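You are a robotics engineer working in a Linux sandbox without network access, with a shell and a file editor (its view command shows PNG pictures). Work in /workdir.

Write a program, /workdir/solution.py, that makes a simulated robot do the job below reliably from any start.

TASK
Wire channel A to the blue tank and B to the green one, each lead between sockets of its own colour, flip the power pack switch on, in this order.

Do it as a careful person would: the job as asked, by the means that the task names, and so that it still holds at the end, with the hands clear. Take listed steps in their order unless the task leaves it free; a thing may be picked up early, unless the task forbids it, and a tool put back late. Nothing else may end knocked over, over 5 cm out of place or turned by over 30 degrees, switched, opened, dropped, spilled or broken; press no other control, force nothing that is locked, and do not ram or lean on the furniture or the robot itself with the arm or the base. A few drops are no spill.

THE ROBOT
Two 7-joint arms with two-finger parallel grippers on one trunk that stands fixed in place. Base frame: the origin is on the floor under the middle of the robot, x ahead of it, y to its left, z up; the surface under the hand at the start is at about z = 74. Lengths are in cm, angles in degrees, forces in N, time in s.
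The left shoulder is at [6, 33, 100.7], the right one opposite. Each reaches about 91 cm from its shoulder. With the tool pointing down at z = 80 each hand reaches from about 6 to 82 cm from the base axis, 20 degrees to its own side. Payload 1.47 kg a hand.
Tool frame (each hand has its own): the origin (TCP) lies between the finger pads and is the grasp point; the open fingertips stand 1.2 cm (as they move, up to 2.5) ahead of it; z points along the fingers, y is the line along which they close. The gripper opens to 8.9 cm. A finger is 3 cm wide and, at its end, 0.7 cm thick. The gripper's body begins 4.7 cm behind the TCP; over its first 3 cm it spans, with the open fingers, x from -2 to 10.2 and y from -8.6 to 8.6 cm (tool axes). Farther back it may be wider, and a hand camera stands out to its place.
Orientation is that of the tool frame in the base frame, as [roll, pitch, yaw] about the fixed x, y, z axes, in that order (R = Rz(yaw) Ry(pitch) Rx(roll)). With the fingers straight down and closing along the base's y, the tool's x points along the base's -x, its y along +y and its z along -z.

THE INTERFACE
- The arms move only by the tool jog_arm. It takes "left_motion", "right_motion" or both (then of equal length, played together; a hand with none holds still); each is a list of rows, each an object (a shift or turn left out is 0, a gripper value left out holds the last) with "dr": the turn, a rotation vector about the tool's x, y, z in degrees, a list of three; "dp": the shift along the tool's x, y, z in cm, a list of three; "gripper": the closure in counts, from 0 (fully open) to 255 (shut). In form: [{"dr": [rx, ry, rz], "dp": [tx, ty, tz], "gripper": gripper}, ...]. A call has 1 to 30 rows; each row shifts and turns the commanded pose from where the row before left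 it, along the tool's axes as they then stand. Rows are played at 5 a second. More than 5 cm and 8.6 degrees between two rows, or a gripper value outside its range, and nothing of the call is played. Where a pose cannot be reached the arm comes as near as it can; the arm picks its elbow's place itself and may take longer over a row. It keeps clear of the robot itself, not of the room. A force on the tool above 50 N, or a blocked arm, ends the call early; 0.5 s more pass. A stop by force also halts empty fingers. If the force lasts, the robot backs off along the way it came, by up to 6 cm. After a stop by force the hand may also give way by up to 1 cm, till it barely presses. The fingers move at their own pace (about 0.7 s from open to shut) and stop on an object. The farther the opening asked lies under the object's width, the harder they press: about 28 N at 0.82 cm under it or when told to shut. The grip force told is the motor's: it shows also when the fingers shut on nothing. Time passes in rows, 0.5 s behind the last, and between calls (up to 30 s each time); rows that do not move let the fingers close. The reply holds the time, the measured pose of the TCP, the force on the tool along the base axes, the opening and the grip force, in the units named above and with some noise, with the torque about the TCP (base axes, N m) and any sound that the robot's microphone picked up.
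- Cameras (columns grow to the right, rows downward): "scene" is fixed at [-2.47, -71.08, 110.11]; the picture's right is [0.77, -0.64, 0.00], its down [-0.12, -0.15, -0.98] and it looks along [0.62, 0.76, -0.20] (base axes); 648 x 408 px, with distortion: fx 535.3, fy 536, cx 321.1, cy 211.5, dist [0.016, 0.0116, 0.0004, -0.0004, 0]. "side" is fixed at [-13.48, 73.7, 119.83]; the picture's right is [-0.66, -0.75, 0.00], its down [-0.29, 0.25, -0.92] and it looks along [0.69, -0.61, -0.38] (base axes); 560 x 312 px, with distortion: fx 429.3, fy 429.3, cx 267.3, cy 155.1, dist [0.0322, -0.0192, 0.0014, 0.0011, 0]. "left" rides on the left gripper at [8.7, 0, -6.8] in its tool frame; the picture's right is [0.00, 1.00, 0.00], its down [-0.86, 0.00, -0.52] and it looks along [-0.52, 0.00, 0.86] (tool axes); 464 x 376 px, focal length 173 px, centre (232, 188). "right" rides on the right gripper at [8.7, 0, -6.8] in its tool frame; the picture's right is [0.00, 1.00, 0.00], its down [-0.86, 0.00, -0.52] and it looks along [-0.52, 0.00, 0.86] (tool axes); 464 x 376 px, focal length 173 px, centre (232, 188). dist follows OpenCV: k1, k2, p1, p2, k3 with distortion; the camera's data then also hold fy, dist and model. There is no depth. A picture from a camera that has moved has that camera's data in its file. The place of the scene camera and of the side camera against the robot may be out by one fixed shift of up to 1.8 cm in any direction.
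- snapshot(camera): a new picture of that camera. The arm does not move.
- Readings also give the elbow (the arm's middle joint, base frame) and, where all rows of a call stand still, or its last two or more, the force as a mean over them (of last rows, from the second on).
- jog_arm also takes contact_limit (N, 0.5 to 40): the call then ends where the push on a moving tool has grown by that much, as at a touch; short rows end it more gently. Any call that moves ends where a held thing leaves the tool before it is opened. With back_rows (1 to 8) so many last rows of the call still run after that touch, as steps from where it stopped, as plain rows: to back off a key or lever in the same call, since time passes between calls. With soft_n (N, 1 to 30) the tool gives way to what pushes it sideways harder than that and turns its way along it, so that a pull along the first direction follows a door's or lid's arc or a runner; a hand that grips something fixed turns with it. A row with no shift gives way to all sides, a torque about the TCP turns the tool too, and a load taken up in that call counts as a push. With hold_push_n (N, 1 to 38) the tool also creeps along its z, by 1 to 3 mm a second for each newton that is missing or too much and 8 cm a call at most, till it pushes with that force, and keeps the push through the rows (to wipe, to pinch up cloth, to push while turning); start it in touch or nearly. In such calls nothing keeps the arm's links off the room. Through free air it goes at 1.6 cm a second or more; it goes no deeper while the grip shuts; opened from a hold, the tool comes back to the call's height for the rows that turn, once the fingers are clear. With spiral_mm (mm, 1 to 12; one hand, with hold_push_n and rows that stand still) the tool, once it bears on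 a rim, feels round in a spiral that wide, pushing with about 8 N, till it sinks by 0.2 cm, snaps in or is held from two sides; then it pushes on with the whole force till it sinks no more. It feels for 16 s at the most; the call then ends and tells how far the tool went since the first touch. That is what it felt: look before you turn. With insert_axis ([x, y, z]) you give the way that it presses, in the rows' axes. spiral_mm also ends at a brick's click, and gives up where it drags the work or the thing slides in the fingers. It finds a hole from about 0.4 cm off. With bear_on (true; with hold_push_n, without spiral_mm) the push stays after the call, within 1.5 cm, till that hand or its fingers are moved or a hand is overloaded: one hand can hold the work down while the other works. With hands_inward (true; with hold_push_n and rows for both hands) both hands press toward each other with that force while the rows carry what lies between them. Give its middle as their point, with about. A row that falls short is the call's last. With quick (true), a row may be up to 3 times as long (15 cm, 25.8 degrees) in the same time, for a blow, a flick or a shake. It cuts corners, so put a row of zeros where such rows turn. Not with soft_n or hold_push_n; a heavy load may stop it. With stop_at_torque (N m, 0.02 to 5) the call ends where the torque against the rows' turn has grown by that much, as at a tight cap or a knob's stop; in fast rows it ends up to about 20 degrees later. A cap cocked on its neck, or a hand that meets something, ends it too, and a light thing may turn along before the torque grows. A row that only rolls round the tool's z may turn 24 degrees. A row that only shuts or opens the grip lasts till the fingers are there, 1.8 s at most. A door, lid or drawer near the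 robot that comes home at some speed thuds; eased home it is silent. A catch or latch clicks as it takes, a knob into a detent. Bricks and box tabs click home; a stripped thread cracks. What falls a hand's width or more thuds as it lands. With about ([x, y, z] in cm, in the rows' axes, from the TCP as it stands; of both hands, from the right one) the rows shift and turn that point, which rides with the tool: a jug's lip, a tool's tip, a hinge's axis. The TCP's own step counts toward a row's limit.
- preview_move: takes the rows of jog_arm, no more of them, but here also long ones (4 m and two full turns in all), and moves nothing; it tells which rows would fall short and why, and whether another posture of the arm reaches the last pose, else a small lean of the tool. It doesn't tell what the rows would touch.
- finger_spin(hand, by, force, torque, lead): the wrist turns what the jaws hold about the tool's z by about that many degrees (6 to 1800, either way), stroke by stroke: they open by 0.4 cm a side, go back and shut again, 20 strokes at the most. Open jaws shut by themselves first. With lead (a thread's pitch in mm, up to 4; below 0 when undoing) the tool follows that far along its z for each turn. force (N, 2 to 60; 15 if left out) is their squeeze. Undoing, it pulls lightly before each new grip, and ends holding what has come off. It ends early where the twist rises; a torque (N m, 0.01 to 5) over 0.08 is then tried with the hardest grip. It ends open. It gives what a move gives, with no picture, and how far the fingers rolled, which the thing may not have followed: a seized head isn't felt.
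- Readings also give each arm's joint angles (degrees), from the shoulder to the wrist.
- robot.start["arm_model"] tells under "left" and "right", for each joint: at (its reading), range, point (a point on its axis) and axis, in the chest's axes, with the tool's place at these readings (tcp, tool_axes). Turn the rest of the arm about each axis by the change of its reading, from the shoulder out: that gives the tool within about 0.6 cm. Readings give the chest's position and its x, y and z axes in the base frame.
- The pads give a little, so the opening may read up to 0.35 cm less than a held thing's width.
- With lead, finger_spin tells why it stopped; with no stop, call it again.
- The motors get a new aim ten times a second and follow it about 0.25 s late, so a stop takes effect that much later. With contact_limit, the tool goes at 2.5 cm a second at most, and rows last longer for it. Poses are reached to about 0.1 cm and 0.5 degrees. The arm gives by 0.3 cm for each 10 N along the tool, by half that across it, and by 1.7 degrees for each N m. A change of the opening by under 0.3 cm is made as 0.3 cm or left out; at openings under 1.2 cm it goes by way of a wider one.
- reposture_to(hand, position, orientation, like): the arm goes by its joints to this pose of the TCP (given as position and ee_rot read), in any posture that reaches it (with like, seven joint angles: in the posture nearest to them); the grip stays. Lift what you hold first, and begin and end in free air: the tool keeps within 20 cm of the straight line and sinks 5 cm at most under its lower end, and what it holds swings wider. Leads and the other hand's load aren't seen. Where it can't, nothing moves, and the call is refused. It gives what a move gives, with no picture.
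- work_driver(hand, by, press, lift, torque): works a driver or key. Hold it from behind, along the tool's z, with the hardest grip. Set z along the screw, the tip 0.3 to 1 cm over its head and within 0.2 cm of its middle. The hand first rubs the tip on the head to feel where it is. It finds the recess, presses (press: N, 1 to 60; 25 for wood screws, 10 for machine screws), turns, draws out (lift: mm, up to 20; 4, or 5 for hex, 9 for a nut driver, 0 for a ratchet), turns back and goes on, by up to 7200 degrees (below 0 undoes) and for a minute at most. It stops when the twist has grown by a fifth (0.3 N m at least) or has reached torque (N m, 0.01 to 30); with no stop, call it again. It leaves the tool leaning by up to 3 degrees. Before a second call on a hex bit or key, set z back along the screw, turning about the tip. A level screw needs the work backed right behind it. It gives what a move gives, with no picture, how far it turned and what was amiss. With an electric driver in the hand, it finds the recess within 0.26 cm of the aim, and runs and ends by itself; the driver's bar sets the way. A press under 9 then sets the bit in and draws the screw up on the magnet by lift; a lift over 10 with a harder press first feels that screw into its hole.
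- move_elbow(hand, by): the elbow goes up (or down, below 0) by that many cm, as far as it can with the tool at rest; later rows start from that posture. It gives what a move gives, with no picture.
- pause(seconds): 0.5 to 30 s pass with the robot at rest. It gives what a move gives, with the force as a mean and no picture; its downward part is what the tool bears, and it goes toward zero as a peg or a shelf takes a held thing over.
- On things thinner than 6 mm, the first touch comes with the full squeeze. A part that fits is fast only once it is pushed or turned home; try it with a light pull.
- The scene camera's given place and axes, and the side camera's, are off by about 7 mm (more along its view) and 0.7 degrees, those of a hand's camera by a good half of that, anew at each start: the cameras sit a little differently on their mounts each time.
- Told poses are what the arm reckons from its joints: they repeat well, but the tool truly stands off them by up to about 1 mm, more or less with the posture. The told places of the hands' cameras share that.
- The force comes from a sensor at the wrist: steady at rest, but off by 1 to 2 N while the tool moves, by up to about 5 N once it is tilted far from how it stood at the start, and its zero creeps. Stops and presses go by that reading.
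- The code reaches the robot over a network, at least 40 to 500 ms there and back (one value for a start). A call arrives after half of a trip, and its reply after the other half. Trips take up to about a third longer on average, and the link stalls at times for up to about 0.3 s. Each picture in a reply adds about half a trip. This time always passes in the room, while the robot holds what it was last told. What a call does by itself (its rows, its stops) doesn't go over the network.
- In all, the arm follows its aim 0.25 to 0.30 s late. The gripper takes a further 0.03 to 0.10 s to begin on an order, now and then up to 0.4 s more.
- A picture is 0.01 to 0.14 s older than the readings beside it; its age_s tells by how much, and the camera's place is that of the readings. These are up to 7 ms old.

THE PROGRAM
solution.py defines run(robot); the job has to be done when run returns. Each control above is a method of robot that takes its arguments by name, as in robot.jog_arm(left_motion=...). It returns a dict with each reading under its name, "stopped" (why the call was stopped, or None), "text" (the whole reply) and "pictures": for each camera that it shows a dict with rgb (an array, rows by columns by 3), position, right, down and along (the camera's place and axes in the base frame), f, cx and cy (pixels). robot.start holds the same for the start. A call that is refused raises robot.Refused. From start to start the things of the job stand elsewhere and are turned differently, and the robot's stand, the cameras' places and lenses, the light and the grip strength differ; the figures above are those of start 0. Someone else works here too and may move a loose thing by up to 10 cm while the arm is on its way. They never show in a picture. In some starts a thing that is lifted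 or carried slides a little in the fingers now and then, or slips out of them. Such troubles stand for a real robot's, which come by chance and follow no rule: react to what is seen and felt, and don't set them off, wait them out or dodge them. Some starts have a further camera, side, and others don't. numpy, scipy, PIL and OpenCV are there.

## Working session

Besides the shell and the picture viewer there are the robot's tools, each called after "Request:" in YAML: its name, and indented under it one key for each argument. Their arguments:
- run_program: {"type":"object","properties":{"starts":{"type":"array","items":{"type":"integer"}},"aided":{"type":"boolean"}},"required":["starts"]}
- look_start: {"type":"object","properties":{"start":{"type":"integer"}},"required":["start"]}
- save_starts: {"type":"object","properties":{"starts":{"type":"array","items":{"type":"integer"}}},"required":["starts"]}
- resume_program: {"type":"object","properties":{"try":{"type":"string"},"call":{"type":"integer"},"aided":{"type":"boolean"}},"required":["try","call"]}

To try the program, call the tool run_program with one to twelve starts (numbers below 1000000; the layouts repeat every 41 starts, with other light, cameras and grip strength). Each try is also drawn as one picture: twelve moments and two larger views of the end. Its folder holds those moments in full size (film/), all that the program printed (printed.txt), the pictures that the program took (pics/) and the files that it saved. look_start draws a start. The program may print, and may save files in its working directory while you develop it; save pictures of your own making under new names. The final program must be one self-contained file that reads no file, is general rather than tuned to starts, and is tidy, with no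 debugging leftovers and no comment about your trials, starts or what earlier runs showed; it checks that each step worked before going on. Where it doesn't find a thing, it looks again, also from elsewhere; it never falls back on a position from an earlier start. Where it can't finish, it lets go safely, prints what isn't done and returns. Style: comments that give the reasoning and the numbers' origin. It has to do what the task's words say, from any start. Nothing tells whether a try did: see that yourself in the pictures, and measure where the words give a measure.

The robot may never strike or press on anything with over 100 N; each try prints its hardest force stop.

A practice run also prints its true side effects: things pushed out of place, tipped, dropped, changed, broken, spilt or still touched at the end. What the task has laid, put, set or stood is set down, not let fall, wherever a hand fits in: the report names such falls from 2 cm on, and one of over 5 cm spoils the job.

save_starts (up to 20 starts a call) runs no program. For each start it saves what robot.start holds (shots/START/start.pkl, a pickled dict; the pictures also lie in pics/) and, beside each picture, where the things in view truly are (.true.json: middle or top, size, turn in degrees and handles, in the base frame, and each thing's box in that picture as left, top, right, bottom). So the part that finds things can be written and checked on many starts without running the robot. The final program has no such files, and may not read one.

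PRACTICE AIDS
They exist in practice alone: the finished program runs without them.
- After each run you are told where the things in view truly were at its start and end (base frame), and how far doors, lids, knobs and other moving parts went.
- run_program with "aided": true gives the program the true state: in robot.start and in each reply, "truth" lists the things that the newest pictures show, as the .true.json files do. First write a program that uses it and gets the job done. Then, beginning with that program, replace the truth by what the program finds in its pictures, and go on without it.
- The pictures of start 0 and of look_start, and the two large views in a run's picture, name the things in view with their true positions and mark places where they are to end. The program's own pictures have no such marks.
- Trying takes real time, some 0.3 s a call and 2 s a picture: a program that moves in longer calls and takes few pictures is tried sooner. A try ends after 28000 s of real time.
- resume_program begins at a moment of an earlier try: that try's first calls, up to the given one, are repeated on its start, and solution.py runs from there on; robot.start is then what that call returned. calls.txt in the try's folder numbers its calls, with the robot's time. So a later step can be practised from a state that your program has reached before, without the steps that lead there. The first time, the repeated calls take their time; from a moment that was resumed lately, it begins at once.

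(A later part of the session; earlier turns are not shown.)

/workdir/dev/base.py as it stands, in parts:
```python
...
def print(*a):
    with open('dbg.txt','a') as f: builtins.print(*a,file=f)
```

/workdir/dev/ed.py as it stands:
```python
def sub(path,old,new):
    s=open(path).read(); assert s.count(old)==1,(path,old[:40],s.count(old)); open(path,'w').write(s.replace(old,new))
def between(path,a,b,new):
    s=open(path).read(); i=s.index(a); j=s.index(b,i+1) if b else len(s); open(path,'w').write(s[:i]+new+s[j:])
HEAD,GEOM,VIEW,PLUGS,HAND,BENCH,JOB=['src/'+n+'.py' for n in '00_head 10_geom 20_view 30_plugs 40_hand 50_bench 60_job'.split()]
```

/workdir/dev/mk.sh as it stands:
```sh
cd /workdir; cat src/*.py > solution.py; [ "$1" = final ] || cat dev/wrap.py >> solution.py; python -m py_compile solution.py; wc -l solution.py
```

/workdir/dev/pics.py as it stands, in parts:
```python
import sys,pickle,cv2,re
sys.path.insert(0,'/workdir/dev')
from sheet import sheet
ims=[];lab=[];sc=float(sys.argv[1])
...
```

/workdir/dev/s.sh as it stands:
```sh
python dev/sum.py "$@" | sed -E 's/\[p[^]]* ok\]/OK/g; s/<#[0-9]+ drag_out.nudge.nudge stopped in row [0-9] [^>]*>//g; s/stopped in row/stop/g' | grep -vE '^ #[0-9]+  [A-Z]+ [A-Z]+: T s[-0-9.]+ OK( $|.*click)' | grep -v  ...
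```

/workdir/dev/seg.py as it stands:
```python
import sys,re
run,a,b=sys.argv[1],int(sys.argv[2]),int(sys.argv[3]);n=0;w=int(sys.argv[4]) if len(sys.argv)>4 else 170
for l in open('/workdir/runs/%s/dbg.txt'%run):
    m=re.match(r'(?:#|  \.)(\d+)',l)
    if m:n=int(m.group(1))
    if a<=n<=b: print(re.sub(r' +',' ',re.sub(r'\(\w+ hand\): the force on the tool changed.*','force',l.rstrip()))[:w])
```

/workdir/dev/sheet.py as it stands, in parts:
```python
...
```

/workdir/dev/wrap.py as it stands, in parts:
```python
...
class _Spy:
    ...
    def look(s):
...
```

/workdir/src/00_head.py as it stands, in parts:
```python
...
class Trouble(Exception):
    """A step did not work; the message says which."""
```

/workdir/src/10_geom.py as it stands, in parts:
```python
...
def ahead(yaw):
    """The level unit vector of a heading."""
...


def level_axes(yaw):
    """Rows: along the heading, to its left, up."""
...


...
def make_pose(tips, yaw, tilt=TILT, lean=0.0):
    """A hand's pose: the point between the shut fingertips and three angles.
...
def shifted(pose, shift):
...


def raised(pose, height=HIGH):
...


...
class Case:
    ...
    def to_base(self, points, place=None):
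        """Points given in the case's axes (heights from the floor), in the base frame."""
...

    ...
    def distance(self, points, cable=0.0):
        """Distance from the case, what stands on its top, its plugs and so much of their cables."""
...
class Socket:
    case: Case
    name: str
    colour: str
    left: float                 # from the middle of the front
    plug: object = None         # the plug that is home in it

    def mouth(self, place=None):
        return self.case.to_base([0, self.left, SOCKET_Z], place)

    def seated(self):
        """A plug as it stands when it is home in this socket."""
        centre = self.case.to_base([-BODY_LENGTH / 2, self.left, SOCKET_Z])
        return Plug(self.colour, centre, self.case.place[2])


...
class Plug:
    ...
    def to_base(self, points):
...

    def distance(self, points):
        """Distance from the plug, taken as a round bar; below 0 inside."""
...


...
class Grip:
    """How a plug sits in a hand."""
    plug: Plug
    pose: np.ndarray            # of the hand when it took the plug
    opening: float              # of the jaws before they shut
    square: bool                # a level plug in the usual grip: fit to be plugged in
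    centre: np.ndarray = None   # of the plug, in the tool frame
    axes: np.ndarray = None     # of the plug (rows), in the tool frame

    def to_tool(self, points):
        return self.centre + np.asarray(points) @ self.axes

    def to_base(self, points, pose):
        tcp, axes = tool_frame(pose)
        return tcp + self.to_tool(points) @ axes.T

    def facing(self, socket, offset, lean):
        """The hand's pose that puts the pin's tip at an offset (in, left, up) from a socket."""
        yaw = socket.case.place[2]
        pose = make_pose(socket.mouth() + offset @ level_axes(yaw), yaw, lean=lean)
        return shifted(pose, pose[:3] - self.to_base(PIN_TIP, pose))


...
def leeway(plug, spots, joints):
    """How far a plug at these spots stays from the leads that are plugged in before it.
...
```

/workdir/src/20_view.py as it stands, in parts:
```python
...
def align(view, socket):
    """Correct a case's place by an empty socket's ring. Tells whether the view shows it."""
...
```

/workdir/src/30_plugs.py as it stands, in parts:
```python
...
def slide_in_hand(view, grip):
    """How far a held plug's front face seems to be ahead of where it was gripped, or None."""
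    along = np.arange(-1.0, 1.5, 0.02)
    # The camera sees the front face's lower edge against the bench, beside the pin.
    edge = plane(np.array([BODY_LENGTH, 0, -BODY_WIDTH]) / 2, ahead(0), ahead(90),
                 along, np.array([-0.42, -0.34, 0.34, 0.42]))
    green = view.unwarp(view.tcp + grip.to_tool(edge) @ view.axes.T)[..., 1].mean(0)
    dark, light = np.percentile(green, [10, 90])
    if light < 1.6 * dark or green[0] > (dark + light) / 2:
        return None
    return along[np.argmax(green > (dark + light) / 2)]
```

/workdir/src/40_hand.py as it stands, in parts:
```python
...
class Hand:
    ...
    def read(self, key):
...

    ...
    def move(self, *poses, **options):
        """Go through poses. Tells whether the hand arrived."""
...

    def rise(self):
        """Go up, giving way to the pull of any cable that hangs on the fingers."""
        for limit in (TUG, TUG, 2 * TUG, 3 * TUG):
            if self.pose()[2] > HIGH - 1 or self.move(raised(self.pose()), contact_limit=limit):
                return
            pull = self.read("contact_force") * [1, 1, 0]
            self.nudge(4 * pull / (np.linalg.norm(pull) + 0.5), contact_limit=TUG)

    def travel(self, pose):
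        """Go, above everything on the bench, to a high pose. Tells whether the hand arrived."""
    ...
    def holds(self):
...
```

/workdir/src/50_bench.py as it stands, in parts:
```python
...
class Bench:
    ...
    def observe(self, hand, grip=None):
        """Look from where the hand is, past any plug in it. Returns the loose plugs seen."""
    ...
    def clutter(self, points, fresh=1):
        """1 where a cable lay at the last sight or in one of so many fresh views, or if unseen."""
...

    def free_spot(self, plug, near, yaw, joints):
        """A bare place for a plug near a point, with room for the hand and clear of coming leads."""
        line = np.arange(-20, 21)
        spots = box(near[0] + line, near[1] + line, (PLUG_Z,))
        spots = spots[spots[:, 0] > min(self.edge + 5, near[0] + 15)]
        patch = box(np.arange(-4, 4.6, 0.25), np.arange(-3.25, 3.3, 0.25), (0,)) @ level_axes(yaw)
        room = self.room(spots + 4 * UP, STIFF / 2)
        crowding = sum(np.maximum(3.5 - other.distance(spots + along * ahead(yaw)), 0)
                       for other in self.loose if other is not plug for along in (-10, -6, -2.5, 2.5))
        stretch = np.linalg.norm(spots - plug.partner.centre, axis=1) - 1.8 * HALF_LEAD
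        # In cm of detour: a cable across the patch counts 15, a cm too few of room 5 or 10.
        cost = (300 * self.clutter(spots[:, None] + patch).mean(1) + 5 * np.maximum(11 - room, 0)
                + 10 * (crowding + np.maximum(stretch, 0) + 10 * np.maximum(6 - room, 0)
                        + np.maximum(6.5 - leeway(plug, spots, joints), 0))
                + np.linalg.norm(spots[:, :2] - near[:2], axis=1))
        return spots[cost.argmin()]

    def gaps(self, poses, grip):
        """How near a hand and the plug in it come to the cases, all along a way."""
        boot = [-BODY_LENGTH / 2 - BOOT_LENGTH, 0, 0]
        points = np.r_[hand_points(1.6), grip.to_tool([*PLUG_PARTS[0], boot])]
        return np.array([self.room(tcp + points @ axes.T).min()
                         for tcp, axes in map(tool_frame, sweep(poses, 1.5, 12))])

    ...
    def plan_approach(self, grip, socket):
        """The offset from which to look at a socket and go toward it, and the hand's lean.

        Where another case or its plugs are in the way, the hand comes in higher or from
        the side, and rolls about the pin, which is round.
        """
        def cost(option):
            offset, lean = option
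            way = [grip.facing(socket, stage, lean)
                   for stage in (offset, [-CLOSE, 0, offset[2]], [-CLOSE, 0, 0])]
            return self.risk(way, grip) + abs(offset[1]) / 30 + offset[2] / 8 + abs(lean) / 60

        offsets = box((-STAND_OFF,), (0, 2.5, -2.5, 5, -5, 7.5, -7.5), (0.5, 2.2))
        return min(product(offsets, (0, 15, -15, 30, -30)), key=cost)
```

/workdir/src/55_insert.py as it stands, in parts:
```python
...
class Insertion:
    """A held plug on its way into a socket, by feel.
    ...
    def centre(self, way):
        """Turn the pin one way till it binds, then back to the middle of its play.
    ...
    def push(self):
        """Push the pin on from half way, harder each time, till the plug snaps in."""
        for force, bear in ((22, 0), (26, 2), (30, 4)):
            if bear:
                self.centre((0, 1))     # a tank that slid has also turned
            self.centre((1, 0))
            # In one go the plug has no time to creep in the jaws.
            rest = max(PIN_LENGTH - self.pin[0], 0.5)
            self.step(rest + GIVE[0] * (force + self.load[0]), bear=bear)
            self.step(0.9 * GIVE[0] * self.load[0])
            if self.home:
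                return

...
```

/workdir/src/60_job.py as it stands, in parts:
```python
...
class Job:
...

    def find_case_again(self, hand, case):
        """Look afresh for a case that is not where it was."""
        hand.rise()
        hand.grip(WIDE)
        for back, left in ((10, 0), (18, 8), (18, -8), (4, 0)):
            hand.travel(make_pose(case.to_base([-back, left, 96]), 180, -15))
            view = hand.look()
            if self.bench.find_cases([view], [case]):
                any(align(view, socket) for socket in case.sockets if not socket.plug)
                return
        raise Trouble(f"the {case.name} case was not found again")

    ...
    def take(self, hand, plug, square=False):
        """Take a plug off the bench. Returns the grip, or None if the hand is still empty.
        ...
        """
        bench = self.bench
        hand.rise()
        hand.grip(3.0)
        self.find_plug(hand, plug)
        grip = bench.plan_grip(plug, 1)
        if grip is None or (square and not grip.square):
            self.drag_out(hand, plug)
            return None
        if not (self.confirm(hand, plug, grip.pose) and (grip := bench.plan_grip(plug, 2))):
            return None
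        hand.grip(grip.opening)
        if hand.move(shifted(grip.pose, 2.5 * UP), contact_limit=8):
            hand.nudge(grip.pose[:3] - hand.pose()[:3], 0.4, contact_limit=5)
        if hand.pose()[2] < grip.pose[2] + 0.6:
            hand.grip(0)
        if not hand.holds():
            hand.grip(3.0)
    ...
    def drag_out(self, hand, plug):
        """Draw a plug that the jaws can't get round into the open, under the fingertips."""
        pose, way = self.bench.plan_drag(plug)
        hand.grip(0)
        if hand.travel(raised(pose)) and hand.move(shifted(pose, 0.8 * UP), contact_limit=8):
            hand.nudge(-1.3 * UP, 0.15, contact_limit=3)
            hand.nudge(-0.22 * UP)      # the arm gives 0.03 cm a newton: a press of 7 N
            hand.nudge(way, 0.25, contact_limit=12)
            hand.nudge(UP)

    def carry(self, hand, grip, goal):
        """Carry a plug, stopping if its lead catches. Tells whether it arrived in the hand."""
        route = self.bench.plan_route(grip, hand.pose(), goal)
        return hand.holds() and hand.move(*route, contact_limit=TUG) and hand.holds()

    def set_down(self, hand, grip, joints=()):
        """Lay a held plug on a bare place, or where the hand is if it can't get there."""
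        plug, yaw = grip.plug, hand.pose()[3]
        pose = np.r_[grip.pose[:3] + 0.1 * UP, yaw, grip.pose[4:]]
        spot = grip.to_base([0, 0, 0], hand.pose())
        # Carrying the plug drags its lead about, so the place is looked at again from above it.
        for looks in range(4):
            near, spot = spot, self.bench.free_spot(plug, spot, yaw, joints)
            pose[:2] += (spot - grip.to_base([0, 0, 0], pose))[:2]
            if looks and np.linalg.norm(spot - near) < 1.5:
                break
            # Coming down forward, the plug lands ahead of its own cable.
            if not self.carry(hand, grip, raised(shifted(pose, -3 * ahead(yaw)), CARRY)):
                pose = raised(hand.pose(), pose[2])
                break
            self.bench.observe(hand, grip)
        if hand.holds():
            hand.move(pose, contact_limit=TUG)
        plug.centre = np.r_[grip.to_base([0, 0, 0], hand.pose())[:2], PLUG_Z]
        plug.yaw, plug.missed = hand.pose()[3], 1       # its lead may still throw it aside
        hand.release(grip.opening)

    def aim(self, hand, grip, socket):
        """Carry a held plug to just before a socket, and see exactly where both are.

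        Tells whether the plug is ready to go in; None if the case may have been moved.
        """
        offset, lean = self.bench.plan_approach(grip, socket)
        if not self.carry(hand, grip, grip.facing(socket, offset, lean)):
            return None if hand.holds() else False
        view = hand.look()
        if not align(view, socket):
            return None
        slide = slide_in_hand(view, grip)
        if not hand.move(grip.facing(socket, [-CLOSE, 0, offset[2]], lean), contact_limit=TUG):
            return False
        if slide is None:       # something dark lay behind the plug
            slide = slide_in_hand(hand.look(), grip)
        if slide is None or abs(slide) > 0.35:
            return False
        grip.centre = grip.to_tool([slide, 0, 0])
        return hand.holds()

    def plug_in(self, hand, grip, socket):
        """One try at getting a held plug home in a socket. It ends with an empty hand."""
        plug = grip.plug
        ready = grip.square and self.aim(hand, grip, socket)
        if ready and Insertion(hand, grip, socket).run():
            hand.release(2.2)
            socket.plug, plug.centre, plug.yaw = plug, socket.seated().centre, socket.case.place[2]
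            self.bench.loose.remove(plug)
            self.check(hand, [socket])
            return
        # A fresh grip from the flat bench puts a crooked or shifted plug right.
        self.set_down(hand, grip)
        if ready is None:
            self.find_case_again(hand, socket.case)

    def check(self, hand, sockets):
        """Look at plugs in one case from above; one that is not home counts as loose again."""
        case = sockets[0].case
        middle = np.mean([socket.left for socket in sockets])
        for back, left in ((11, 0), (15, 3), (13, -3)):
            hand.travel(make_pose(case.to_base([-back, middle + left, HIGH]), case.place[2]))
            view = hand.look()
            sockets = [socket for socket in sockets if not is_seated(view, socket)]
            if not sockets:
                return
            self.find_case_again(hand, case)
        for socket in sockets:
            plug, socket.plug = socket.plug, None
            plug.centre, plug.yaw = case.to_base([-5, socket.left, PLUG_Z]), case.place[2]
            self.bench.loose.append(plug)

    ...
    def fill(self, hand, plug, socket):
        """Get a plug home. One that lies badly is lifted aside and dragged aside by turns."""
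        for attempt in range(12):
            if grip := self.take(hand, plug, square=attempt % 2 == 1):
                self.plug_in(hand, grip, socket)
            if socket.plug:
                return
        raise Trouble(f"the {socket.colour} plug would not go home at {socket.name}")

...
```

Request:
resume_program:
  try: "030_start23"
  call: 40
  aided: true

```text
start 23: the program ran to its end; ended at 146 s after 18 calls; force stops 1, the hardest at 75 N; side effects: none; picture: runs/037_start23/film.png
truly, at the start (base frame, cm): red lead middle [33.9, 15.0, 74.2]; red plug middle [32.2, -0.8, 74.6], turned 90.0 degrees; red plug middle [37.2, -0.6, 74.6], turned 106.0 degrees; black lead middle [42.9, 10.4, 74.2]; black plug middle [46.4, -5.1, 74.6], turned 116.0 degrees; black plug middle [51.0, -3.2, 74.6], turned 116.0 degrees; black lead middle [40.3, -24.5, 74.3]; black plug middle [32.8, -10.7, 74.6], turned -86.0 degrees; black plug middle [37.7, -8.8, 74.6], turned 93.0 degrees; red lead middle [36.3, -27.5, 74.4]; red plug middle [43.4, -14.0, 74.6], turned -133.0 degrees; red plug middle [48.3, -16.4, 74.6], turned -126.0 degrees; power pack switch middle [60.0, -4.2, 83.4], turned to -12.0 degrees (shut -12.0, open 12.0); blue blotting tank middle [61.6, 23.6, 79.3], turned -71.0 degrees
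truly, at the end (base frame, cm): red lead middle [33.9, 15.0, 74.2]; red plug middle [32.2, -0.8, 74.6], turned 90.0 degrees; red plug middle [37.2, -0.6, 74.6], turned 110.0 degrees; black lead middle [37.7, 30.2, 74.3]; black plug middle [42.9, 36.9, 74.6], turned 52.0 degrees; black plug middle [43.3, 11.8, 74.6], turned 111.0 degrees; black lead middle [40.3, -24.5, 74.3]; black plug middle [32.8, -10.7, 74.6], turned -86.0 degrees; black plug middle [37.7, -8.8, 74.6], turned 93.0 degrees; red lead middle [36.3, -27.5, 74.4]; red plug middle [43.4, -14.0, 74.6], turned -133.0 degrees; red plug middle [48.3, -16.4, 74.6], turned -126.0 degrees; power pack switch middle [60.0, -4.2, 83.4], turned to -12.0 degrees (shut -12.0, open 12.0); blue blotting tank middle [61.6, 23.6, 79.3], turned -71.0 degrees; green blotting tank middle [63.4, -29.0, 79.3], turned -113.0 degrees
truly, parts that move: power pack switch turns from -12 (shut) to 12 (open) degrees: -12 at the start, -12 to -12 on the way, -12 at the end
[41.93, 35.4, 77.6] [-2.3, 0.7, 7.1] 
[41.61, 37.76, 77.61] [0.9, -2.7, 5.2] 
    [([42.1, 38.2, 74.6], 134.0, 90)] [-0.06, 0.02, 0.0] 0.0
[42.03, 35.58, 77.6] [-0.3, 2.8, 5.9] 
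    [([42.5, 36.0, 74.6], -171.0, 90)] [0.05, 0.07, -0.03] 0.0
[41.6, 37.78, 77.58] [1.0, -2.4, 5.2] 
    [([42.1, 38.2, 74.6], 134.0, 90)] [-0.1, 0.03, 0.0] 0.0
[42.04, 35.56, 77.6] [-0.3, 3.1, 6.0] 
    [([42.6, 36.0, 74.6], -154.0, 90)] [0.03, 0.09, -0.02] 0.0
[41.61, 37.54, 77.6] [-1.2, -0.3, 3.5] stopped in row 10 (left hand): the force on the tool passed its limit at 75 N (the reading
    [([42.4, 37.5, 74.6], 123.0, 90)] [-0.08, -0.05, 0.01] 0.0
[42.16, 35.09, 77.64] [0.0, 0.0, 0.3] 
    [([42.9, 36.4, 74.6], 53.0, 89)] [-0.01, 0.02, 0.0] 0.0
[41.71, 37.62, 77.63] [0.1, 0.3, 0.1] 
    [([42.6, 37.6, 74.6], 65.0, 89)] [-0.03, 0.01, 0.0] 0.0
[42.09, 34.99, 77.62] [0.0, 0.4, 0.4] 
    [([42.9, 36.9, 74.6], -17.0, 90)] [-0.03, 0.01, -0.01] 0.0
[42.11, 35.13, 80.6] [0.3, 0.0, -0.1]
```

```bash
cd /workdir && cat > solution.py <<'EOF'
import numpy as np,re
from scipy.spatial.transform import Rotation
def run(robot):
    L=robot.start;h='left' if L['left_position'][2]<80 else 'right'
    def nudge(shift,step=1.,**k):
        nonlocal L
        R=Rotation.from_euler('xyz',L[h+'_ee_rot'],degrees=True).as_matrix();shift=np.array(shift,float);n=int(np.linalg.norm(shift)/step)+1
        L=robot.jog_arm(**{h+'_motion':[{'dp':(shift@R/n).tolist()}]*n},**k)
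    def row(n=1,**r):
        nonlocal L
        L=robot.jog_arm(**{h+'_motion':[r]*n})
    def where(): return [np.array(t['centre']) for t in robot.snapshot(camera=h)['truth'] if 'plug' in t['name'] and t['centre'][1]>28][0]
    for rep in range(2):
      for name,step,g,turn in(('slow',.1,255,0),('fast',.25,255,0),('open',.25,240,0),('along',.25,255,-45),('across',.25,255,45)):
        nudge([0,0,1.5]);row(gripper=g);row(6,dr=[0,0,turn/6])
        c=where()-[.23,.27,0];nudge(np.r_[c[:2],78.3]-L[h+'_position']);nudge([0,0,-1.3],.15,contact_limit=3);nudge([0,0,-.2])
        out=''
        for k in range(10):
            nudge((1 if L[h+'_position'][1]<36.6 else -1)*np.array([-.87,4.92,0])/2,step,contact_limit=12)
            if L['stopped']: out=L['stopped'][45:80];break
        print(name,k,out,L[h+'_contact_force'],(where()-L[h+'_position']).round(1),L[h+'_opening'])
        nudge([0,0,1.5]);row(6,dr=[0,0,-turn/6])
EOF
```

```text
(no output)
```

Request:
resume_program:
  try: "030_start23"
  call: 40
  aided: true

```text
start 23: the program ran to its end; ended at 378 s after 139 calls; force stops 6, the hardest at 72 N; side effects: none; picture: runs/038_start23/film.png
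truly, at the start (base frame, cm): red lead middle [33.9, 15.0, 74.2]; red plug middle [32.2, -0.8, 74.6], turned 90.0 degrees; red plug middle [37.2, -0.6, 74.6], turned 106.0 degrees; black lead middle [42.9, 10.4, 74.2]; black plug middle [46.4, -5.1, 74.6], turned 116.0 degrees; black plug middle [51.0, -3.2, 74.6], turned 116.0 degrees; black lead middle [40.3, -24.5, 74.3]; black plug middle [32.8, -10.7, 74.6], turned -86.0 degrees; black plug middle [37.7, -8.8, 74.6], turned 93.0 degrees; red lead middle [36.3, -27.5, 74.4]; red plug middle [43.4, -14.0, 74.6], turned -133.0 degrees; red plug middle [48.3, -16.4, 74.6], turned -126.0 degrees; power pack switch middle [60.0, -4.2, 83.4], turned to -12.0 degrees (shut -12.0, open 12.0); blue blotting tank middle [61.6, 23.6, 79.3], turned -71.0 degrees
truly, at the end (base frame, cm): red lead middle [33.9, 15.0, 74.2]; red plug middle [32.2, -0.8, 74.6], turned 90.0 degrees; red plug middle [37.2, -0.6, 74.6], turned 110.0 degrees; black lead middle [36.2, 33.2, 74.3]; black plug middle [44.5, 38.4, 74.6], turned 44.0 degrees; black plug middle [44.0, 17.4, 74.6], turned 93.0 degrees; black lead middle [40.3, -24.5, 74.3]; black plug middle [32.8, -10.7, 74.6], turned -86.0 degrees; black plug middle [37.7, -8.8, 74.6], turned 93.0 degrees; red lead middle [36.3, -27.5, 74.4]; red plug middle [43.4, -14.0, 74.6], turned -133.0 degrees; red plug middle [48.3, -16.4, 74.6], turned -126.0 degrees; power pack switch middle [60.0, -4.2, 83.4], turned to -12.0 degrees (shut -12.0, open 12.0); blue blotting tank middle [61.6, 23.6, 79.3], turned -71.0 degrees; green blotting tank middle [63.4, -29.0, 79.3], turned -113.0 degrees
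truly, parts that move: power pack switch turns from -12 (shut) to 12 (open) degrees: -12 at the start, -12 to -12 on the way, -12 at the end
slow 9  [-1.2, 3.2, 6.4] [ 0.3  0.2 -3. ] 0.0
fast 0 e tool passed its limit at 72 N (th [0.2, 0.4, -0.7] [ 0.3 -0.1 -3. ] 0.0
open 0 he tool passed its limit at 50 N (t [0.0, 0.1, 0.4] [ 0.4  0.5 -3.1] 0.61
along 2 e tool passed its limit at 50 N (th [-0.2, 0.0, 1.0] [ 0.3  0.2 -3. ] 0.0
across 2 e tool passed its limit at 50 N (th [-0.6, 0.0, 1.2] [ 0.5  0.3 -3. ] 0.0
slow 9  [0.8, -2.2, 5.5] [ 0.2  0.4 -3. ] 0.0
fast 0 e tool passed its limit at 50 N (th [-0.1, 0.0, 0.4] [ 0.3  0.3 -3. ] 0.0
open 1 e tool changed by as much as was as [-0.4, -0.4, 7.9] [ 0.3  0.7 -3.1] 0.34
along 6 e tool changed by as much as was as [0.6, -1.5, 4.0] [ 0.8 -0.1 -3. ] 0.0
across 0 he tool passed its limit at 50 N (t [0.2, 0.2, 0.1] [ 0.5 -0.2 -3. ] 0.0
```

```bash
cd /workdir && cat > /tmp/e.py <<'EOF'
exec(open('dev/ed.py').read());INS='src/55_insert.py'
# slow drag
sub(JOB,"            hand.nudge(way, 0.25, contact_limit=12)\n","            hand.nudge(way, 0.08, contact_limit=12)     # over 0.5 cm a second, the plug judders\n")
# tether
sub(GEOM,'''    axes: np.ndarray = None     # of the plug (rows), in the tool frame
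''','''    axes: np.ndarray = None     # of the plug (rows), in the tool frame
    tugs: list = field(default_factory=list)    # where it was held back, and which way it was pulled
''')
sub(JOB,'''        return hand.holds() and hand.move(*route, contact_limit=TUG) and hand.holds()
''','''        if hand.holds() and hand.move(*route, contact_limit=TUG):
            return hand.holds()
        grip.tugs.append((grip.to_base([0, 0, 0], hand.pose()), hand.pull()))
        return False
''')
sub(HAND,'''            pull = self.read("contact_force") * [1, 1, 0]
            self.nudge(4 * pull / (np.linalg.norm(pull) + 0.5), contact_limit=TUG)
''','''            self.nudge(4 * self.pull(), contact_limit=TUG)
''')
sub(HAND,'''    def rise(self):''','''    def pull(self):
        """The level direction of the force on the hand; shorter than 1 where it is faint."""
        force = self.read("contact_force") * [1, 1, 0]
        return force / (np.linalg.norm(force) + 0.5)

    def rise(self):''')
between(BENCH,"    def free_spot(","    def gaps(",'''    def free_spot(self, grip, near, yaw, joints):
        """A bare place for a plug near a point, with room for the hand, clear of coming leads."""
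        plug, line = grip.plug, np.arange(-20, 21)
        spots = box(near[0] + line, near[1] + line, (PLUG_Z,))
        spots = spots[spots[:, 0] > min(self.edge + 5, near[0] + 15)]
        patch = box(np.arange(-4, 4.6, 0.25), np.arange(-3.25, 3.3, 0.25), (0,)) @ level_axes(yaw)
        room = self.room(spots + 4 * UP, STIFF / 2)
        lacks = [3.5 - other.distance(spots + along * ahead(yaw))
                 for other in self.loose if other is not plug for along in (-10, -6, -2.5, 2.5)]
        lacks += [6.5 - leeway(plug, spots, joints), 10 * (6 - room), (11 - room) / 2,
                  np.linalg.norm(spots - plug.partner.centre, axis=1) - 1.8 * HALF_LEAD]
        # A lead that pulled is caught, as round a case's foot, some 15 cm off in that direction.
        lacks += [4 * (np.linalg.norm((spots - place - 15 * pull)[:, :2], axis=1) - 11)
                  for place, pull in grip.tugs]
        # In cm of detour: a cable across the patch counts 15, each cm that is lacking 10.
        cost = (300 * self.clutter(spots[:, None] + patch).mean(1)
                + 10 * np.maximum(lacks, 0).sum(0) + np.linalg.norm((spots - near)[:, :2], axis=1))
        return spots[cost.argmin()]

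''')
between(JOB,"        for looks in range(4):","        if hand.holds():\n            hand.move(pose",'''        arrived = False
        for _ in range(5):
            near, spot = spot, self.bench.free_spot(grip, spot, yaw, joints)
            pose[:2] += (spot - grip.to_base([0, 0, 0], pose))[:2]
            if not hand.holds() or (arrived and np.linalg.norm(spot - near) < 1.5):
                break
            # Coming down forward, the plug lands ahead of its own cable.
            arrived = self.carry(hand, grip, raised(shifted(pose, -3 * ahead(yaw)), CARRY))
            self.bench.observe(hand, grip)
        if not arrived:
            pose = raised(hand.pose(), pose[2])
''')
# sighted socket
sub(GEOM,'''    plug: object = None         # the plug that is home in it
''','''    plug: object = None         # the plug that is home in it
    sighted: bool = False       # just placed exactly by a look with the empty hand
''')
sub(BENCH,'''        the side, and rolls about the pin, which is round.
''','''        the side, and rolls about the pin, which is round. A socket that needs no look is
        approached from nearer by, which spares a caught lead 4 cm.
''')
sub(BENCH,"        offsets = box((-STAND_OFF,), (0,","        offsets = box((4 * socket.sighted - STAND_OFF,), (0,")
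between(JOB,"        if not align(view, socket):\n            return None","        grip.centre = grip.to_tool([slide",'''        if not (socket.sighted or align(view, socket)):
            return None
        if not hand.move(grip.facing(socket, [-CLOSE, 0, offset[2]], lean), contact_limit=TUG):
            return False
        slide = slide_in_hand(view, grip)
        if slide > 0.15:        # a cable on the bench may have looked like more of the plug
            slide = min(slide, slide_in_hand(hand.look(), grip))
        if abs(slide) > 0.35:
            return False
''')
sub(PLUGS,'''ahead of where it was gripped, or None."""''','''ahead of where it was gripped; inf if unseen."""''')
sub(PLUGS,'''"""How far a held plug's front face seems to be ahead''','''"""How far a held plug's front seems to be ahead''')
sub(PLUGS,'''        return None
    return along[np.argmax''','''        return np.inf
    return along[np.argmax''')
sub(JOB,'''        if ready and Insertion(hand, grip, socket).run():''','''        socket.sighted &= not grip.square       # a sighting serves for one try
        if ready and Insertion(hand, grip, socket).run():''')
sub(JOB,'''            self.find_case_again(hand, socket.case)

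    def check''','''            self.find_case_again(hand, socket.case)
            socket.sighted = align(self.face(hand, socket.case, 16, socket.left), socket)

    def check''')
sub(JOB,'''            hand.travel(make_pose(case.to_base([-back, middle + left, HIGH]), case.place[2]))
            view = hand.look()
''','''            view = self.face(hand, case, back, middle + left)
''')
sub(JOB,'''    def find_case_again(self''','''    @staticmethod
    def face(hand, case, back, left):
        """Look at a case's front from above, with the fingers so far before it and to its left."""
        hand.travel(make_pose(case.to_base([-back, left, HIGH]), case.place[2]))
        return hand.look()

    def find_case_again(self''')
between(JOB,'''        """Get a plug home. One''','''            if socket.plug:
                return
        raise Trouble(f"the {socket.colour}''','''        """Get a plug home. One that lies badly is lifted aside, or every third time dragged."""
        awkward = 0
        for _ in range(15):
            grip = self.take(hand, plug, square=awkward % 3 == 2)
            awkward = 0 if grip and grip.square else awkward + 1
            if grip:
                self.plug_in(hand, grip, socket)
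''')
sub(INS,'''            self.centre((1, 0))
''','''            self.centre((1, 0))
            if self.hand.pose()[5] < -4:    # the plug has tipped so far that a finger would hit
                return
''')
EOF
python /tmp/e.py && sh dev/mk.sh && sed -n '/def set_down/,/def check/p' src/60_job.py
```

```text
1583 solution.py
    def set_down(self, hand, grip, joints=()):
        """Lay a held plug on a bare place, or where the hand is if it can't get there."""
        plug, yaw = grip.plug, hand.pose()[3]
        pose = np.r_[grip.pose[:3] + 0.1 * UP, yaw, grip.pose[4:]]
        spot = grip.to_base([0, 0, 0], hand.pose())
        # Carrying the plug drags its lead about, so the place is looked at again from above it.
        arrived = False
        for _ in range(5):
            near, spot = spot, self.bench.free_spot(grip, spot, yaw, joints)
            pose[:2] += (spot - grip.to_base([0, 0, 0], pose))[:2]
            if not hand.holds() or (arrived and np.linalg.norm(spot - near) < 1.5):
                break
            # Coming down forward, the plug lands ahead of its own cable.
            arrived = self.carry(hand, grip, raised(shifted(pose, -3 * ahead(yaw)), CARRY))
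            self.bench.observe(hand, grip)
        if not arrived:
            pose = raised(hand.pose(), pose[2])
        if hand.holds():
            hand.move(pose, contact_limit=TUG)
        plug.centre = np.r_[grip.to_base([0, 0, 0], hand.pose())[:2], PLUG_Z]
        plug.yaw, plug.missed = hand.pose()[3], 1       # its lead may still throw it aside
        hand.release(grip.opening)

    def aim(self, hand, grip, socket):
        """Carry a held plug to just before a socket, and see exactly where both are.

        Tells whether the plug is ready to go in; None if the case may have been moved.
        """
        offset, lean = self.bench.plan_approach(grip, socket)
        if not self.carry(hand, grip, grip.facing(socket, offset, lean)):
            return None if hand.holds() else False
        view = hand.look()
        if not (socket.sighted or align(view, socket)):
            return None
        if not hand.move(grip.facing(socket, [-CLOSE, 0, offset[2]], lean), contact_limit=TUG):
            return False
        slide = slide_in_hand(view, grip)
        if slide > 0.15:        # a cable on the bench may have looked like more of the plug
            slide = min(slide, slide_in_hand(hand.look(), grip))
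        if abs(slide) > 0.35:
            return False
        grip.centre = grip.to_tool([slide, 0, 0])
        return hand.holds()

    def plug_in(self, hand, grip, socket):
        """One try at getting a held plug home in a socket. It ends with an empty hand."""
        plug = grip.plug
        ready = grip.square and self.aim(hand, grip, socket)
        socket.sighted &= not grip.square       # a sighting serves for one try
        if ready and Insertion(hand, grip, socket).run():
            hand.release(2.2)
            socket.plug, plug.centre, plug.yaw = plug, socket.seated().centre, socket.case.place[2]
            self.bench.loose.remove(plug)
            self.check(hand, [socket])
            return
        # A fresh grip from the flat bench puts a crooked or shifted plug right.
        self.set_down(hand, grip)
        if ready is None:
            self.find_case_again(hand, socket.case)
            socket.sighted = align(self.face(hand, socket.case, 16, socket.left), socket)

    def check(self, hand, sockets):
```

Request:
run_program:
  starts: [24,65,67,69,64,55]

```text
start 24: the program ran to its end; ended at 1074 s after 508 calls; force stops 0; side effects: none; picture: runs/039_start24/film.png
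truly, at the start (base frame, cm): red lead middle [27.0, 25.3, 73.6]; red plug middle [32.5, 10.5, 74.6], turned -131.0 degrees; red plug middle [36.9, 12.9, 74.6], turned -158.0 degrees; black lead middle [53.1, 29.0, 74.2]; black plug middle [46.2, 15.6, 74.6], turned 59.0 degrees; black plug middle [50.5, 13.0, 74.6], turned 60.0 degrees; black lead middle [30.4, -33.2, 74.2]; black plug middle [32.4, -17.4, 74.6], turned 53.0 degrees; black plug middle [37.2, -18.8, 74.6], turned 68.0 degrees; red lead middle [54.7, -14.6, 74.2]; red plug middle [44.0, -2.9, 74.6], turned 122.0 degrees; red plug middle [48.2, -0.2, 74.6], turned 117.0 degrees; power pack switch middle [56.1, -5.1, 83.4], turned to -12.0 degrees (shut -12.0, open 12.0); green blotting tank middle [64.7, -29.8, 79.3], turned -94.0 degrees; power pack middle [62.8, -5.2, 78.6], turned -91.0 degrees
truly, at the end (base frame, cm): red lead middle [44.5, 2.6, 76.2]; red plug middle [60.7, 12.7, 78.8], turned 178.0 degrees; red plug middle [52.7, -2.1, 78.8], turned -160.0 degrees; black lead middle [43.1, 15.0, 76.0]; black plug middle [58.0, 24.4, 78.8], turned -130.0 degrees; black plug middle [52.8, 2.1, 78.8], turned 115.0 degrees; black lead middle [30.4, -33.2, 74.2]; black plug middle [32.4, -17.4, 74.6], turned 53.0 degrees; black plug middle [37.2, -18.8, 74.6], turned 68.0 degrees; red lead middle [52.3, -16.9, 74.4]; red plug middle [41.2, -6.4, 74.6], turned 130.0 degrees; red plug middle [45.8, -20.8, 74.8], turned -18.0 degrees; power pack switch middle [56.1, -5.1, 83.4], turned to -12.0 degrees (shut -12.0, open 12.0); green blotting tank middle [64.7, -29.8, 79.3], turned -94.0 degrees; blue blotting tank middle [66.4, 20.2, 79.3], turned -77.0 degrees
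truly, parts that move: power pack switch turns from -12 (shut) to 12 (open) degrees: -12 at the start, -12 to -12 on the way, -12 at the end
Done: finding the things
Done: wiring channel A to the blue tank
Stopped: the red plug would not go home at green. Not done: wiring channel B to the green tank, switching the power pack on

start 65: the program ran to its end; ended at 1178 s after 528 calls; force stops 0; side effects: none; picture: runs/039_start65/film.png
truly, at the start (base frame, cm): red lead middle [27.0, 25.3, 73.6]; red plug middle [32.5, 10.5, 74.6], turned -131.0 degrees; red plug middle [36.9, 12.9, 74.6], turned -158.0 degrees; black lead middle [53.1, 29.0, 74.2]; black plug middle [46.2, 15.6, 74.6], turned 59.0 degrees; black plug middle [50.5, 13.0, 74.6], turned 60.0 degrees; black lead middle [30.4, -33.2, 74.2]; black plug middle [32.4, -17.4, 74.6], turned 53.0 degrees; black plug middle [37.2, -18.8, 74.6], turned 68.0 degrees; red lead middle [54.7, -14.6, 74.2]; red plug middle [44.0, -2.9, 74.6], turned 122.0 degrees; red plug middle [48.2, -0.2, 74.6], turned 117.0 degrees; power pack switch middle [56.1, -5.1, 83.4], turned to -12.0 degrees (shut -12.0, open 12.0); power pack middle [62.8, -5.2, 78.6], turned -91.0 degrees; blue blotting tank middle [66.4, 20.2, 79.3], turned -77.0 degrees
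truly, at the end (base frame, cm): red lead middle [44.3, 3.4, 76.1]; red plug middle [60.7, 12.7, 78.8], turned 180.0 degrees; red plug middle [52.7, -2.1, 78.8], turned -177.0 degrees; black lead middle [43.1, 15.0, 76.0]; black plug middle [58.0, 24.4, 78.8], turned 171.0 degrees; black plug middle [52.8, 2.1, 78.8], turned -116.0 degrees; black lead middle [30.4, -33.2, 74.2]; black plug middle [32.4, -17.4, 74.6], turned 53.0 degrees; black plug middle [37.2, -18.8, 74.6], turned 68.0 degrees; red lead middle [51.9, -15.5, 74.4]; red plug middle [41.0, -5.0, 74.6], turned 145.0 degrees; red plug middle [41.3, -16.0, 74.8], turned 4.0 degrees; power pack switch middle [56.1, -5.1, 83.4], turned to -12.0 degrees (shut -12.0, open 12.0); green blotting tank middle [64.7, -29.8, 79.3], turned -94.0 degrees; blue blotting tank middle [66.4, 20.2, 79.3], turned -77.0 degrees
truly, parts that move: power pack switch turns from -12 (shut) to 12 (open) degrees: -12 at the start, -12 to -12 on the way, -12 at the end
Done: finding the things
Done: wiring channel A to the blue tank
Stopped: the red plug would not go home at green. Not done: wiring channel B to the green tank, switching the power pack on

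start 67: the program ran to its end; ended at 561 s after 349 calls; force stops 0; side effects: none; picture: runs/039_start67/film.png
truly, at the start (base frame, cm): red lead middle [40.6, 8.4, 74.3]; red plug middle [34.8, -6.1, 74.6], turned 12.0 degrees; red plug middle [39.6, -7.7, 74.6], turned 45.0 degrees; black lead middle [42.8, 15.4, 74.4]; black plug middle [39.3, 0.5, 74.6], turned 106.0 degrees; black plug middle [42.4, -0.7, 74.6], turned -96.0 degrees; black lead middle [44.1, -44.3, 74.2]; black plug middle [36.1, -30.5, 74.6], turned 118.0 degrees; black plug middle [40.8, -28.8, 74.6], turned 105.0 degrees; red lead middle [50.1, -33.0, 74.2]; red plug middle [46.1, -17.7, 74.6], turned 101.0 degrees; red plug middle [51.1, -17.2, 74.6], turned 95.0 degrees; power pack switch middle [62.0, -10.5, 83.4], turned to -12.0 degrees (shut -12.0, open 12.0)
truly, at the end (base frame, cm): red lead middle [44.5, 2.2, 76.2]; red plug middle [56.9, 10.7, 78.8], turned 135.0 degrees; red plug middle [58.5, -7.7, 78.8], turned 173.0 degrees; black lead middle [46.8, 8.5, 76.5]; black plug middle [57.7, 22.6, 78.8], turned -171.0 degrees; black plug middle [58.4, -3.5, 78.8], turned 126.0 degrees; black lead middle [47.0, -23.7, 76.1]; black plug middle [62.1, -29.2, 78.8], turned 43.0 degrees; black plug middle [58.6, -13.5, 78.8], turned 138.0 degrees; red lead middle [46.7, -26.6, 76.5]; red plug middle [58.3, -40.6, 78.8], turned 18.0 degrees; red plug middle [58.6, -17.7, 78.8], turned 85.0 degrees; power pack switch middle [62.1, -10.5, 83.4], turned to 12.0 degrees (shut -12.0, open 12.0); green blotting tank middle [67.1, -37.2, 79.3], turned -108.0 degrees
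truly, parts that move: power pack switch turns from -12 (shut) to 12 (open) degrees: -12 at the start, -12 to 12 on the way, 12 at the end
Done: finding the things
Done: wiring channel A to the blue tank
Done: wiring channel B to the green tank
Done: switching the power pack on

start 69: the program ran to its end; ended at 539 s after 350 calls; force stops 1, the hardest at 50 N; side effects: none; picture: runs/039_start69/film.png
truly, at the start (base frame, cm): red lead middle [43.5, 20.4, 74.2]; red plug middle [39.8, 4.9, 74.6], turned 87.0 degrees; red plug middle [44.7, 4.5, 74.6], turned 89.0 degrees; black lead middle [57.6, 24.1, 74.2]; black plug middle [54.8, 8.5, 74.6], turned 92.0 degrees; black plug middle [59.8, 8.4, 74.6], turned 86.0 degrees; black lead middle [56.8, -21.6, 74.3]; black plug middle [44.7, -10.9, 74.6], turned 168.0 degrees; black plug middle [48.9, -8.2, 74.6], turned -167.0 degrees; red lead middle [62.0, -28.4, 74.3]; red plug middle [52.9, -15.5, 74.6], turned 162.0 degrees; red plug middle [57.6, -13.1, 74.6], turned -97.0 degrees; power pack switch middle [67.3, -5.0, 83.4], turned to -12.0 degrees (shut -12.0, open 12.0)
truly, at the end (base frame, cm): red lead middle [55.3, 9.6, 76.2]; red plug middle [71.1, 11.7, 78.8], turned 102.0 degrees; red plug middle [63.8, -2.1, 78.8], turned 168.0 degrees; black lead middle [53.5, 13.8, 76.1]; black plug middle [68.8, 23.5, 78.8], turned 144.0 degrees; black plug middle [63.8, 2.1, 78.8], turned 135.0 degrees; black lead middle [56.8, -22.1, 76.2]; black plug middle [67.0, -24.8, 78.8], turned 35.0 degrees; black plug middle [63.8, -7.9, 78.8], turned 16.0 degrees; red lead middle [60.4, -25.3, 75.7]; red plug middle [64.2, -36.5, 78.8], turned 83.0 degrees; red plug middle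 [63.8, -12.1, 78.8], turned 62.0 degrees; power pack switch middle [67.4, -5.0, 83.4], turned to 12.0 degrees (shut -12.0, open 12.0); green blotting tank middle [72.6, -32.3, 79.3], turned -103.0 degrees
truly, parts that move: power pack switch turns from -12 (shut) to 12 (open) degrees: -12 at the start, -12 to 12 on the way, 12 at the end
Done: finding the things
Done: wiring channel A to the blue tank
Done: wiring channel B to the green tank
Done: switching the power pack on

start 64: the program ran to its end; ended at 623 s after 383 calls; force stops 0; side effects: none; picture: runs/039_start64/film.png
truly, at the start (base frame, cm): red lead middle [33.9, 15.0, 74.2]; red plug middle [32.2, -0.8, 74.6], turned 90.0 degrees; red plug middle [37.2, -0.6, 74.6], turned 106.0 degrees; black lead middle [42.9, 10.4, 74.2]; black plug middle [46.4, -5.1, 74.6], turned 116.0 degrees; black plug middle [51.0, -3.2, 74.6], turned 116.0 degrees; black lead middle [40.3, -24.5, 74.3]; black plug middle [32.8, -10.7, 74.6], turned -86.0 degrees; black plug middle [37.7, -8.8, 74.6], turned 93.0 degrees; red lead middle [36.3, -27.5, 74.4]; red plug middle [43.4, -14.0, 74.6], turned -133.0 degrees; red plug middle [48.3, -16.4, 74.6], turned -126.0 degrees; power pack switch middle [60.0, -4.2, 83.4], turned to -12.0 degrees (shut -12.0, open 12.0)
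truly, at the end (base frame, cm): red lead middle [43.2, 7.5, 76.2]; red plug middle [56.8, 15.5, 78.8], turned 152.0 degrees; red plug middle [56.2, -1.8, 78.8], turned 117.0 degrees; black lead middle [42.4, 12.6, 76.3]; black plug middle [52.8, 26.8, 78.8], turned -145.0 degrees; black plug middle [55.6, 2.3, 78.8], turned 164.0 degrees; black lead middle [48.1, -17.1, 76.3]; black plug middle [59.1, -20.6, 78.8], turned 34.0 degrees; black plug middle [56.9, -7.6, 78.8], turned 68.0 degrees; red lead middle [43.5, -21.4, 76.0]; red plug middle [54.4, -31.7, 78.8], turned 39.0 degrees; red plug middle [57.5, -11.7, 78.8], turned 23.0 degrees; power pack switch middle [60.1, -4.2, 83.4], turned to 12.0 degrees (shut -12.0, open 12.0); green blotting tank middle [63.5, -29.0, 79.3], turned -113.0 degrees; blue blotting tank middle [61.7, 23.6, 79.3], turned -71.0 degrees
truly, parts that move: power pack switch turns from -12 (shut) to 12 (open) degrees: -12 at the start, -12 to 12 on the way, 12 at the end
Done: finding the things
Done: wiring channel A to the blue tank
Done: wiring channel B to the green tank
Done: switching the power pack on

start 55: the program ran to its end; ended at 589 s after 330 calls; force stops 0; side effects: none; picture: runs/039_start55/film.png
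truly, at the start (base frame, cm): red lead middle [46.5, 20.0, 74.2]; red plug middle [43.3, 4.4, 74.6], turned 89.0 degrees; red plug middle [48.3, 4.2, 74.6], turned 91.0 degrees; black lead middle [55.6, 25.5, 74.2]; black plug middle [52.5, 10.0, 74.6], turned 91.0 degrees; black plug middle [57.5, 9.8, 74.6], turned 87.0 degrees; black lead middle [47.2, -21.3, 74.2]; black plug middle [38.7, -7.9, 74.6], turned 120.0 degrees; black plug middle [43.3, -5.9, 74.6], turned 107.0 degrees; red lead middle [60.0, -25.0, 74.2]; red plug middle [51.1, -11.9, 74.6], turned 120.0 degrees; red plug middle [55.6, -9.8, 74.6], turned 113.0 degrees; power pack switch middle [67.2, 5.4, 83.4], turned to -12.0 degrees (shut -12.0, open 12.0); green blotting tank middle [67.2, -21.7, 79.3], turned -97.0 degrees
truly, at the end (base frame, cm): red lead middle [47.5, 15.4, 76.1]; red plug middle [57.0, 25.3, 78.8], turned -165.0 degrees; red plug middle [64.0, 8.6, 78.8], turned 136.0 degrees; black lead middle [57.1, 31.7, 75.5]; black plug middle [59.3, 37.1, 78.8], turned 94.0 degrees; black plug middle [64.4, 12.8, 78.8], turned 123.0 degrees; black lead middle [48.5, -4.5, 76.1]; black plug middle [60.8, -14.8, 78.8], turned -10.0 degrees; black plug middle [63.4, 2.8, 78.8], turned 49.0 degrees; red lead middle [57.9, -20.6, 75.7]; red plug middle [59.2, -26.7, 78.8], turned 50.0 degrees; red plug middle [63.0, -1.4, 78.8], turned 27.0 degrees; power pack switch middle [67.3, 5.4, 83.4], turned to 12.0 degrees (shut -12.0, open 12.0); blue blotting tank middle [65.3, 29.8, 79.3], turned -101.0 degrees; green blotting tank middle [67.2, -21.7, 79.3], turned -97.0 degrees
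truly, parts that move: power pack switch turns from -12 (shut) to 12 (open) degrees: -12 at the start, -12 to 12 on the way, 12 at the end
Done: finding the things
Done: wiring channel A to the blue tank
Done: wiring channel B to the green tank
Done: switching the power pack on
```

```bash
cd /workdir && sh dev/s.sh 039 | cut -c1-420; grep "passed its" runs/039_start69/dbg.txt | cut -c1-220; python dev/seg.py 039_start24 200 330 230 | grep -E "stopped|take \[|plan_approach" | sed -E 's/\[ *-?[0-9]+( +-?[0-9]+){6}\]//'; python dev/pics.py 0.62 5 039_start24:200:270
```

```text
039_start24 t 1074/1829 
 #45  T set_down#56 BLUE RED: T s-0.22 OK 
 #97  T set_down#108 t(l0,t-0,z74.2) set_down#125 A RED: T s-0.04 OK 
 #206  GREEN RED: T <#218 aim/carry stop 3 (righ> set_down#218 find_case_again#222 t(l0,t10,z74.5) set_down#239 t(l0,t10,z74.4) set_down#256 t(l1,t10,z74.3) set_down#273 t(l-0,t10,z74.4) set_down#290 t(l-0,t10,z74.3) set_down#307 <#309 set_down/carry stop 3 (righ> t(l-0,t10,z74.5) set_down#326 <#328 set_down/carry stop 3 (righ> T <#349 aim/carry stop 11 (rig> set_down#349 <#350 set_down/carry stop 3 (righ> <#352 set_
   Stopped: the red plug would not go home at green. Not done: wiring channel B to the green tank, switching the power pack on
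039_start55 t 589/902 
 #190  t(l-0,t-0,z74.2) set_down#201 GREEN BLACK: T s0.04 OK 
039_start64 t 623/1219 
 #153  GREEN RED: T s-0.54 set_down#167 T s-0.06 miss miss OK 
 #252  B RED: t(l-0,t-0,z74.4) set_down#263 <#266 set_down/carry stop 4 (righ> <#268 set_down/carry stop 2 (righ> t(l0,t20,z74.7) set_down#287 T s0.02 OK 
039_start65 t 1178/1941 
 #44  T set_down#55 BLUE RED: T s-0.04 OK 
 #95  T set_down#106 t(l0,t-0,z74.1) set_down#123 <#125 set_down/carry stop 5 (left> A RED: T s0.00 OK 
 #205  GREEN RED: T <#217 aim/carry stop 12 (rig> set_down#217 <#218 set_down/carry stop 3 (righ> find_case_again#225 T <#244 aim/carry stop 6 (righ> set_down#244 <#245 set_down/carry stop 3 (righ> <#251 set_down stop 2 (righ> find_case_again#252 t(l0,t-0,z74.1) set_down#269 <#271 set_down/carry stop 3 (righ> <#273 set_down/carry stop 3 (righ> T <#292 aim/carry stop 6 (righ> set_down#292 <#293 set_down/carry stop 4 (
   Stopped: the red plug would not go home at green. Not done: wiring channel B to the green tank, switching the power pack on
039_start67 t 561/1071 
 #78  A BLACK: <#88 take/nudge/nudge stop 7 (left> t(l0,t-0,z74.5) set_down#89 T s-0.02 OK 
 #273  B BLACK: <#286 take/nudge/nudge stop 5 (righ> t(l0,t0,z74.6) set_down#286 <#287 set_down/carry stop 3 (righ> <#289 set_down/carry stop 3 (righ> <#293 set_down stop 2 (righ> T s0.02 OK -10.47  84.24   1.21  -0.18  25.2 ] F [-1.  -1.1  6.8] click
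039_start69 t 539/952 
 #45  T set_down#56 BLUE RED: T s0.10 OK 
 #173  GREEN RED: <#183 fill/take/grip stop 1 (righ> t(l-0,t-0,z74.3) set_down#183 T s0.12 OK 
#183 t294/508 jog r fill/take/grip [52.72, -14.91, 76.84] [179.8, 0.4, 117.2] F [-1.6, -0.3, 4.3] op 1.23 [  59   31  -39  120   30   39 -117] stopped in row 1 (right hand): the force on the tool passed its limit at 50 N
>> take [<red [36.53 -7.5 ] 123>]
== plan_approach [<grip [ 37.32 -7.72 74.34 140.22 0.1 10.1 ] 3.0 True [ 0.34 -0. 2.3 ]> <green red [ 58.41 -29.35 -5.66]>] -> [[-7.3 0. 0.5] 0]
#218 t393/617 jog r plug_in/aim/carry/move [37.98, -8.24, 81.7] [179.9, -10.0, 139.1] F [4.2, -0.6, -1.9] op 1.2  stopped in row 3 force
>> take [<red [ 42.41 -15.75] 139>]
>> take [<red [ 39.38 -12.68] 128>]
>> take [<red [ 38.29 -10.74] 122>]
>> take [<red [ 38.62 -10.91] 122>]
>> take [<red [37.54 -9.09] 121>]
#309 t587/909 jog r set_down/carry/move [37.95, -9.81, 81.77] [179.7, -10.2, 119.3] F [2.5, 0.1, -1.3] op 1.65  stopped in row 3 force
>> take [<red [ 39.32 -10.8 ] 119>]
#328 t626/971 jog r set_down/carry/move [37.86, -10.46, 81.78] [179.7, -9.8, 115.1] F [2.0, 0.1, -1.2] op 1.68  stopped in row 3 force
```

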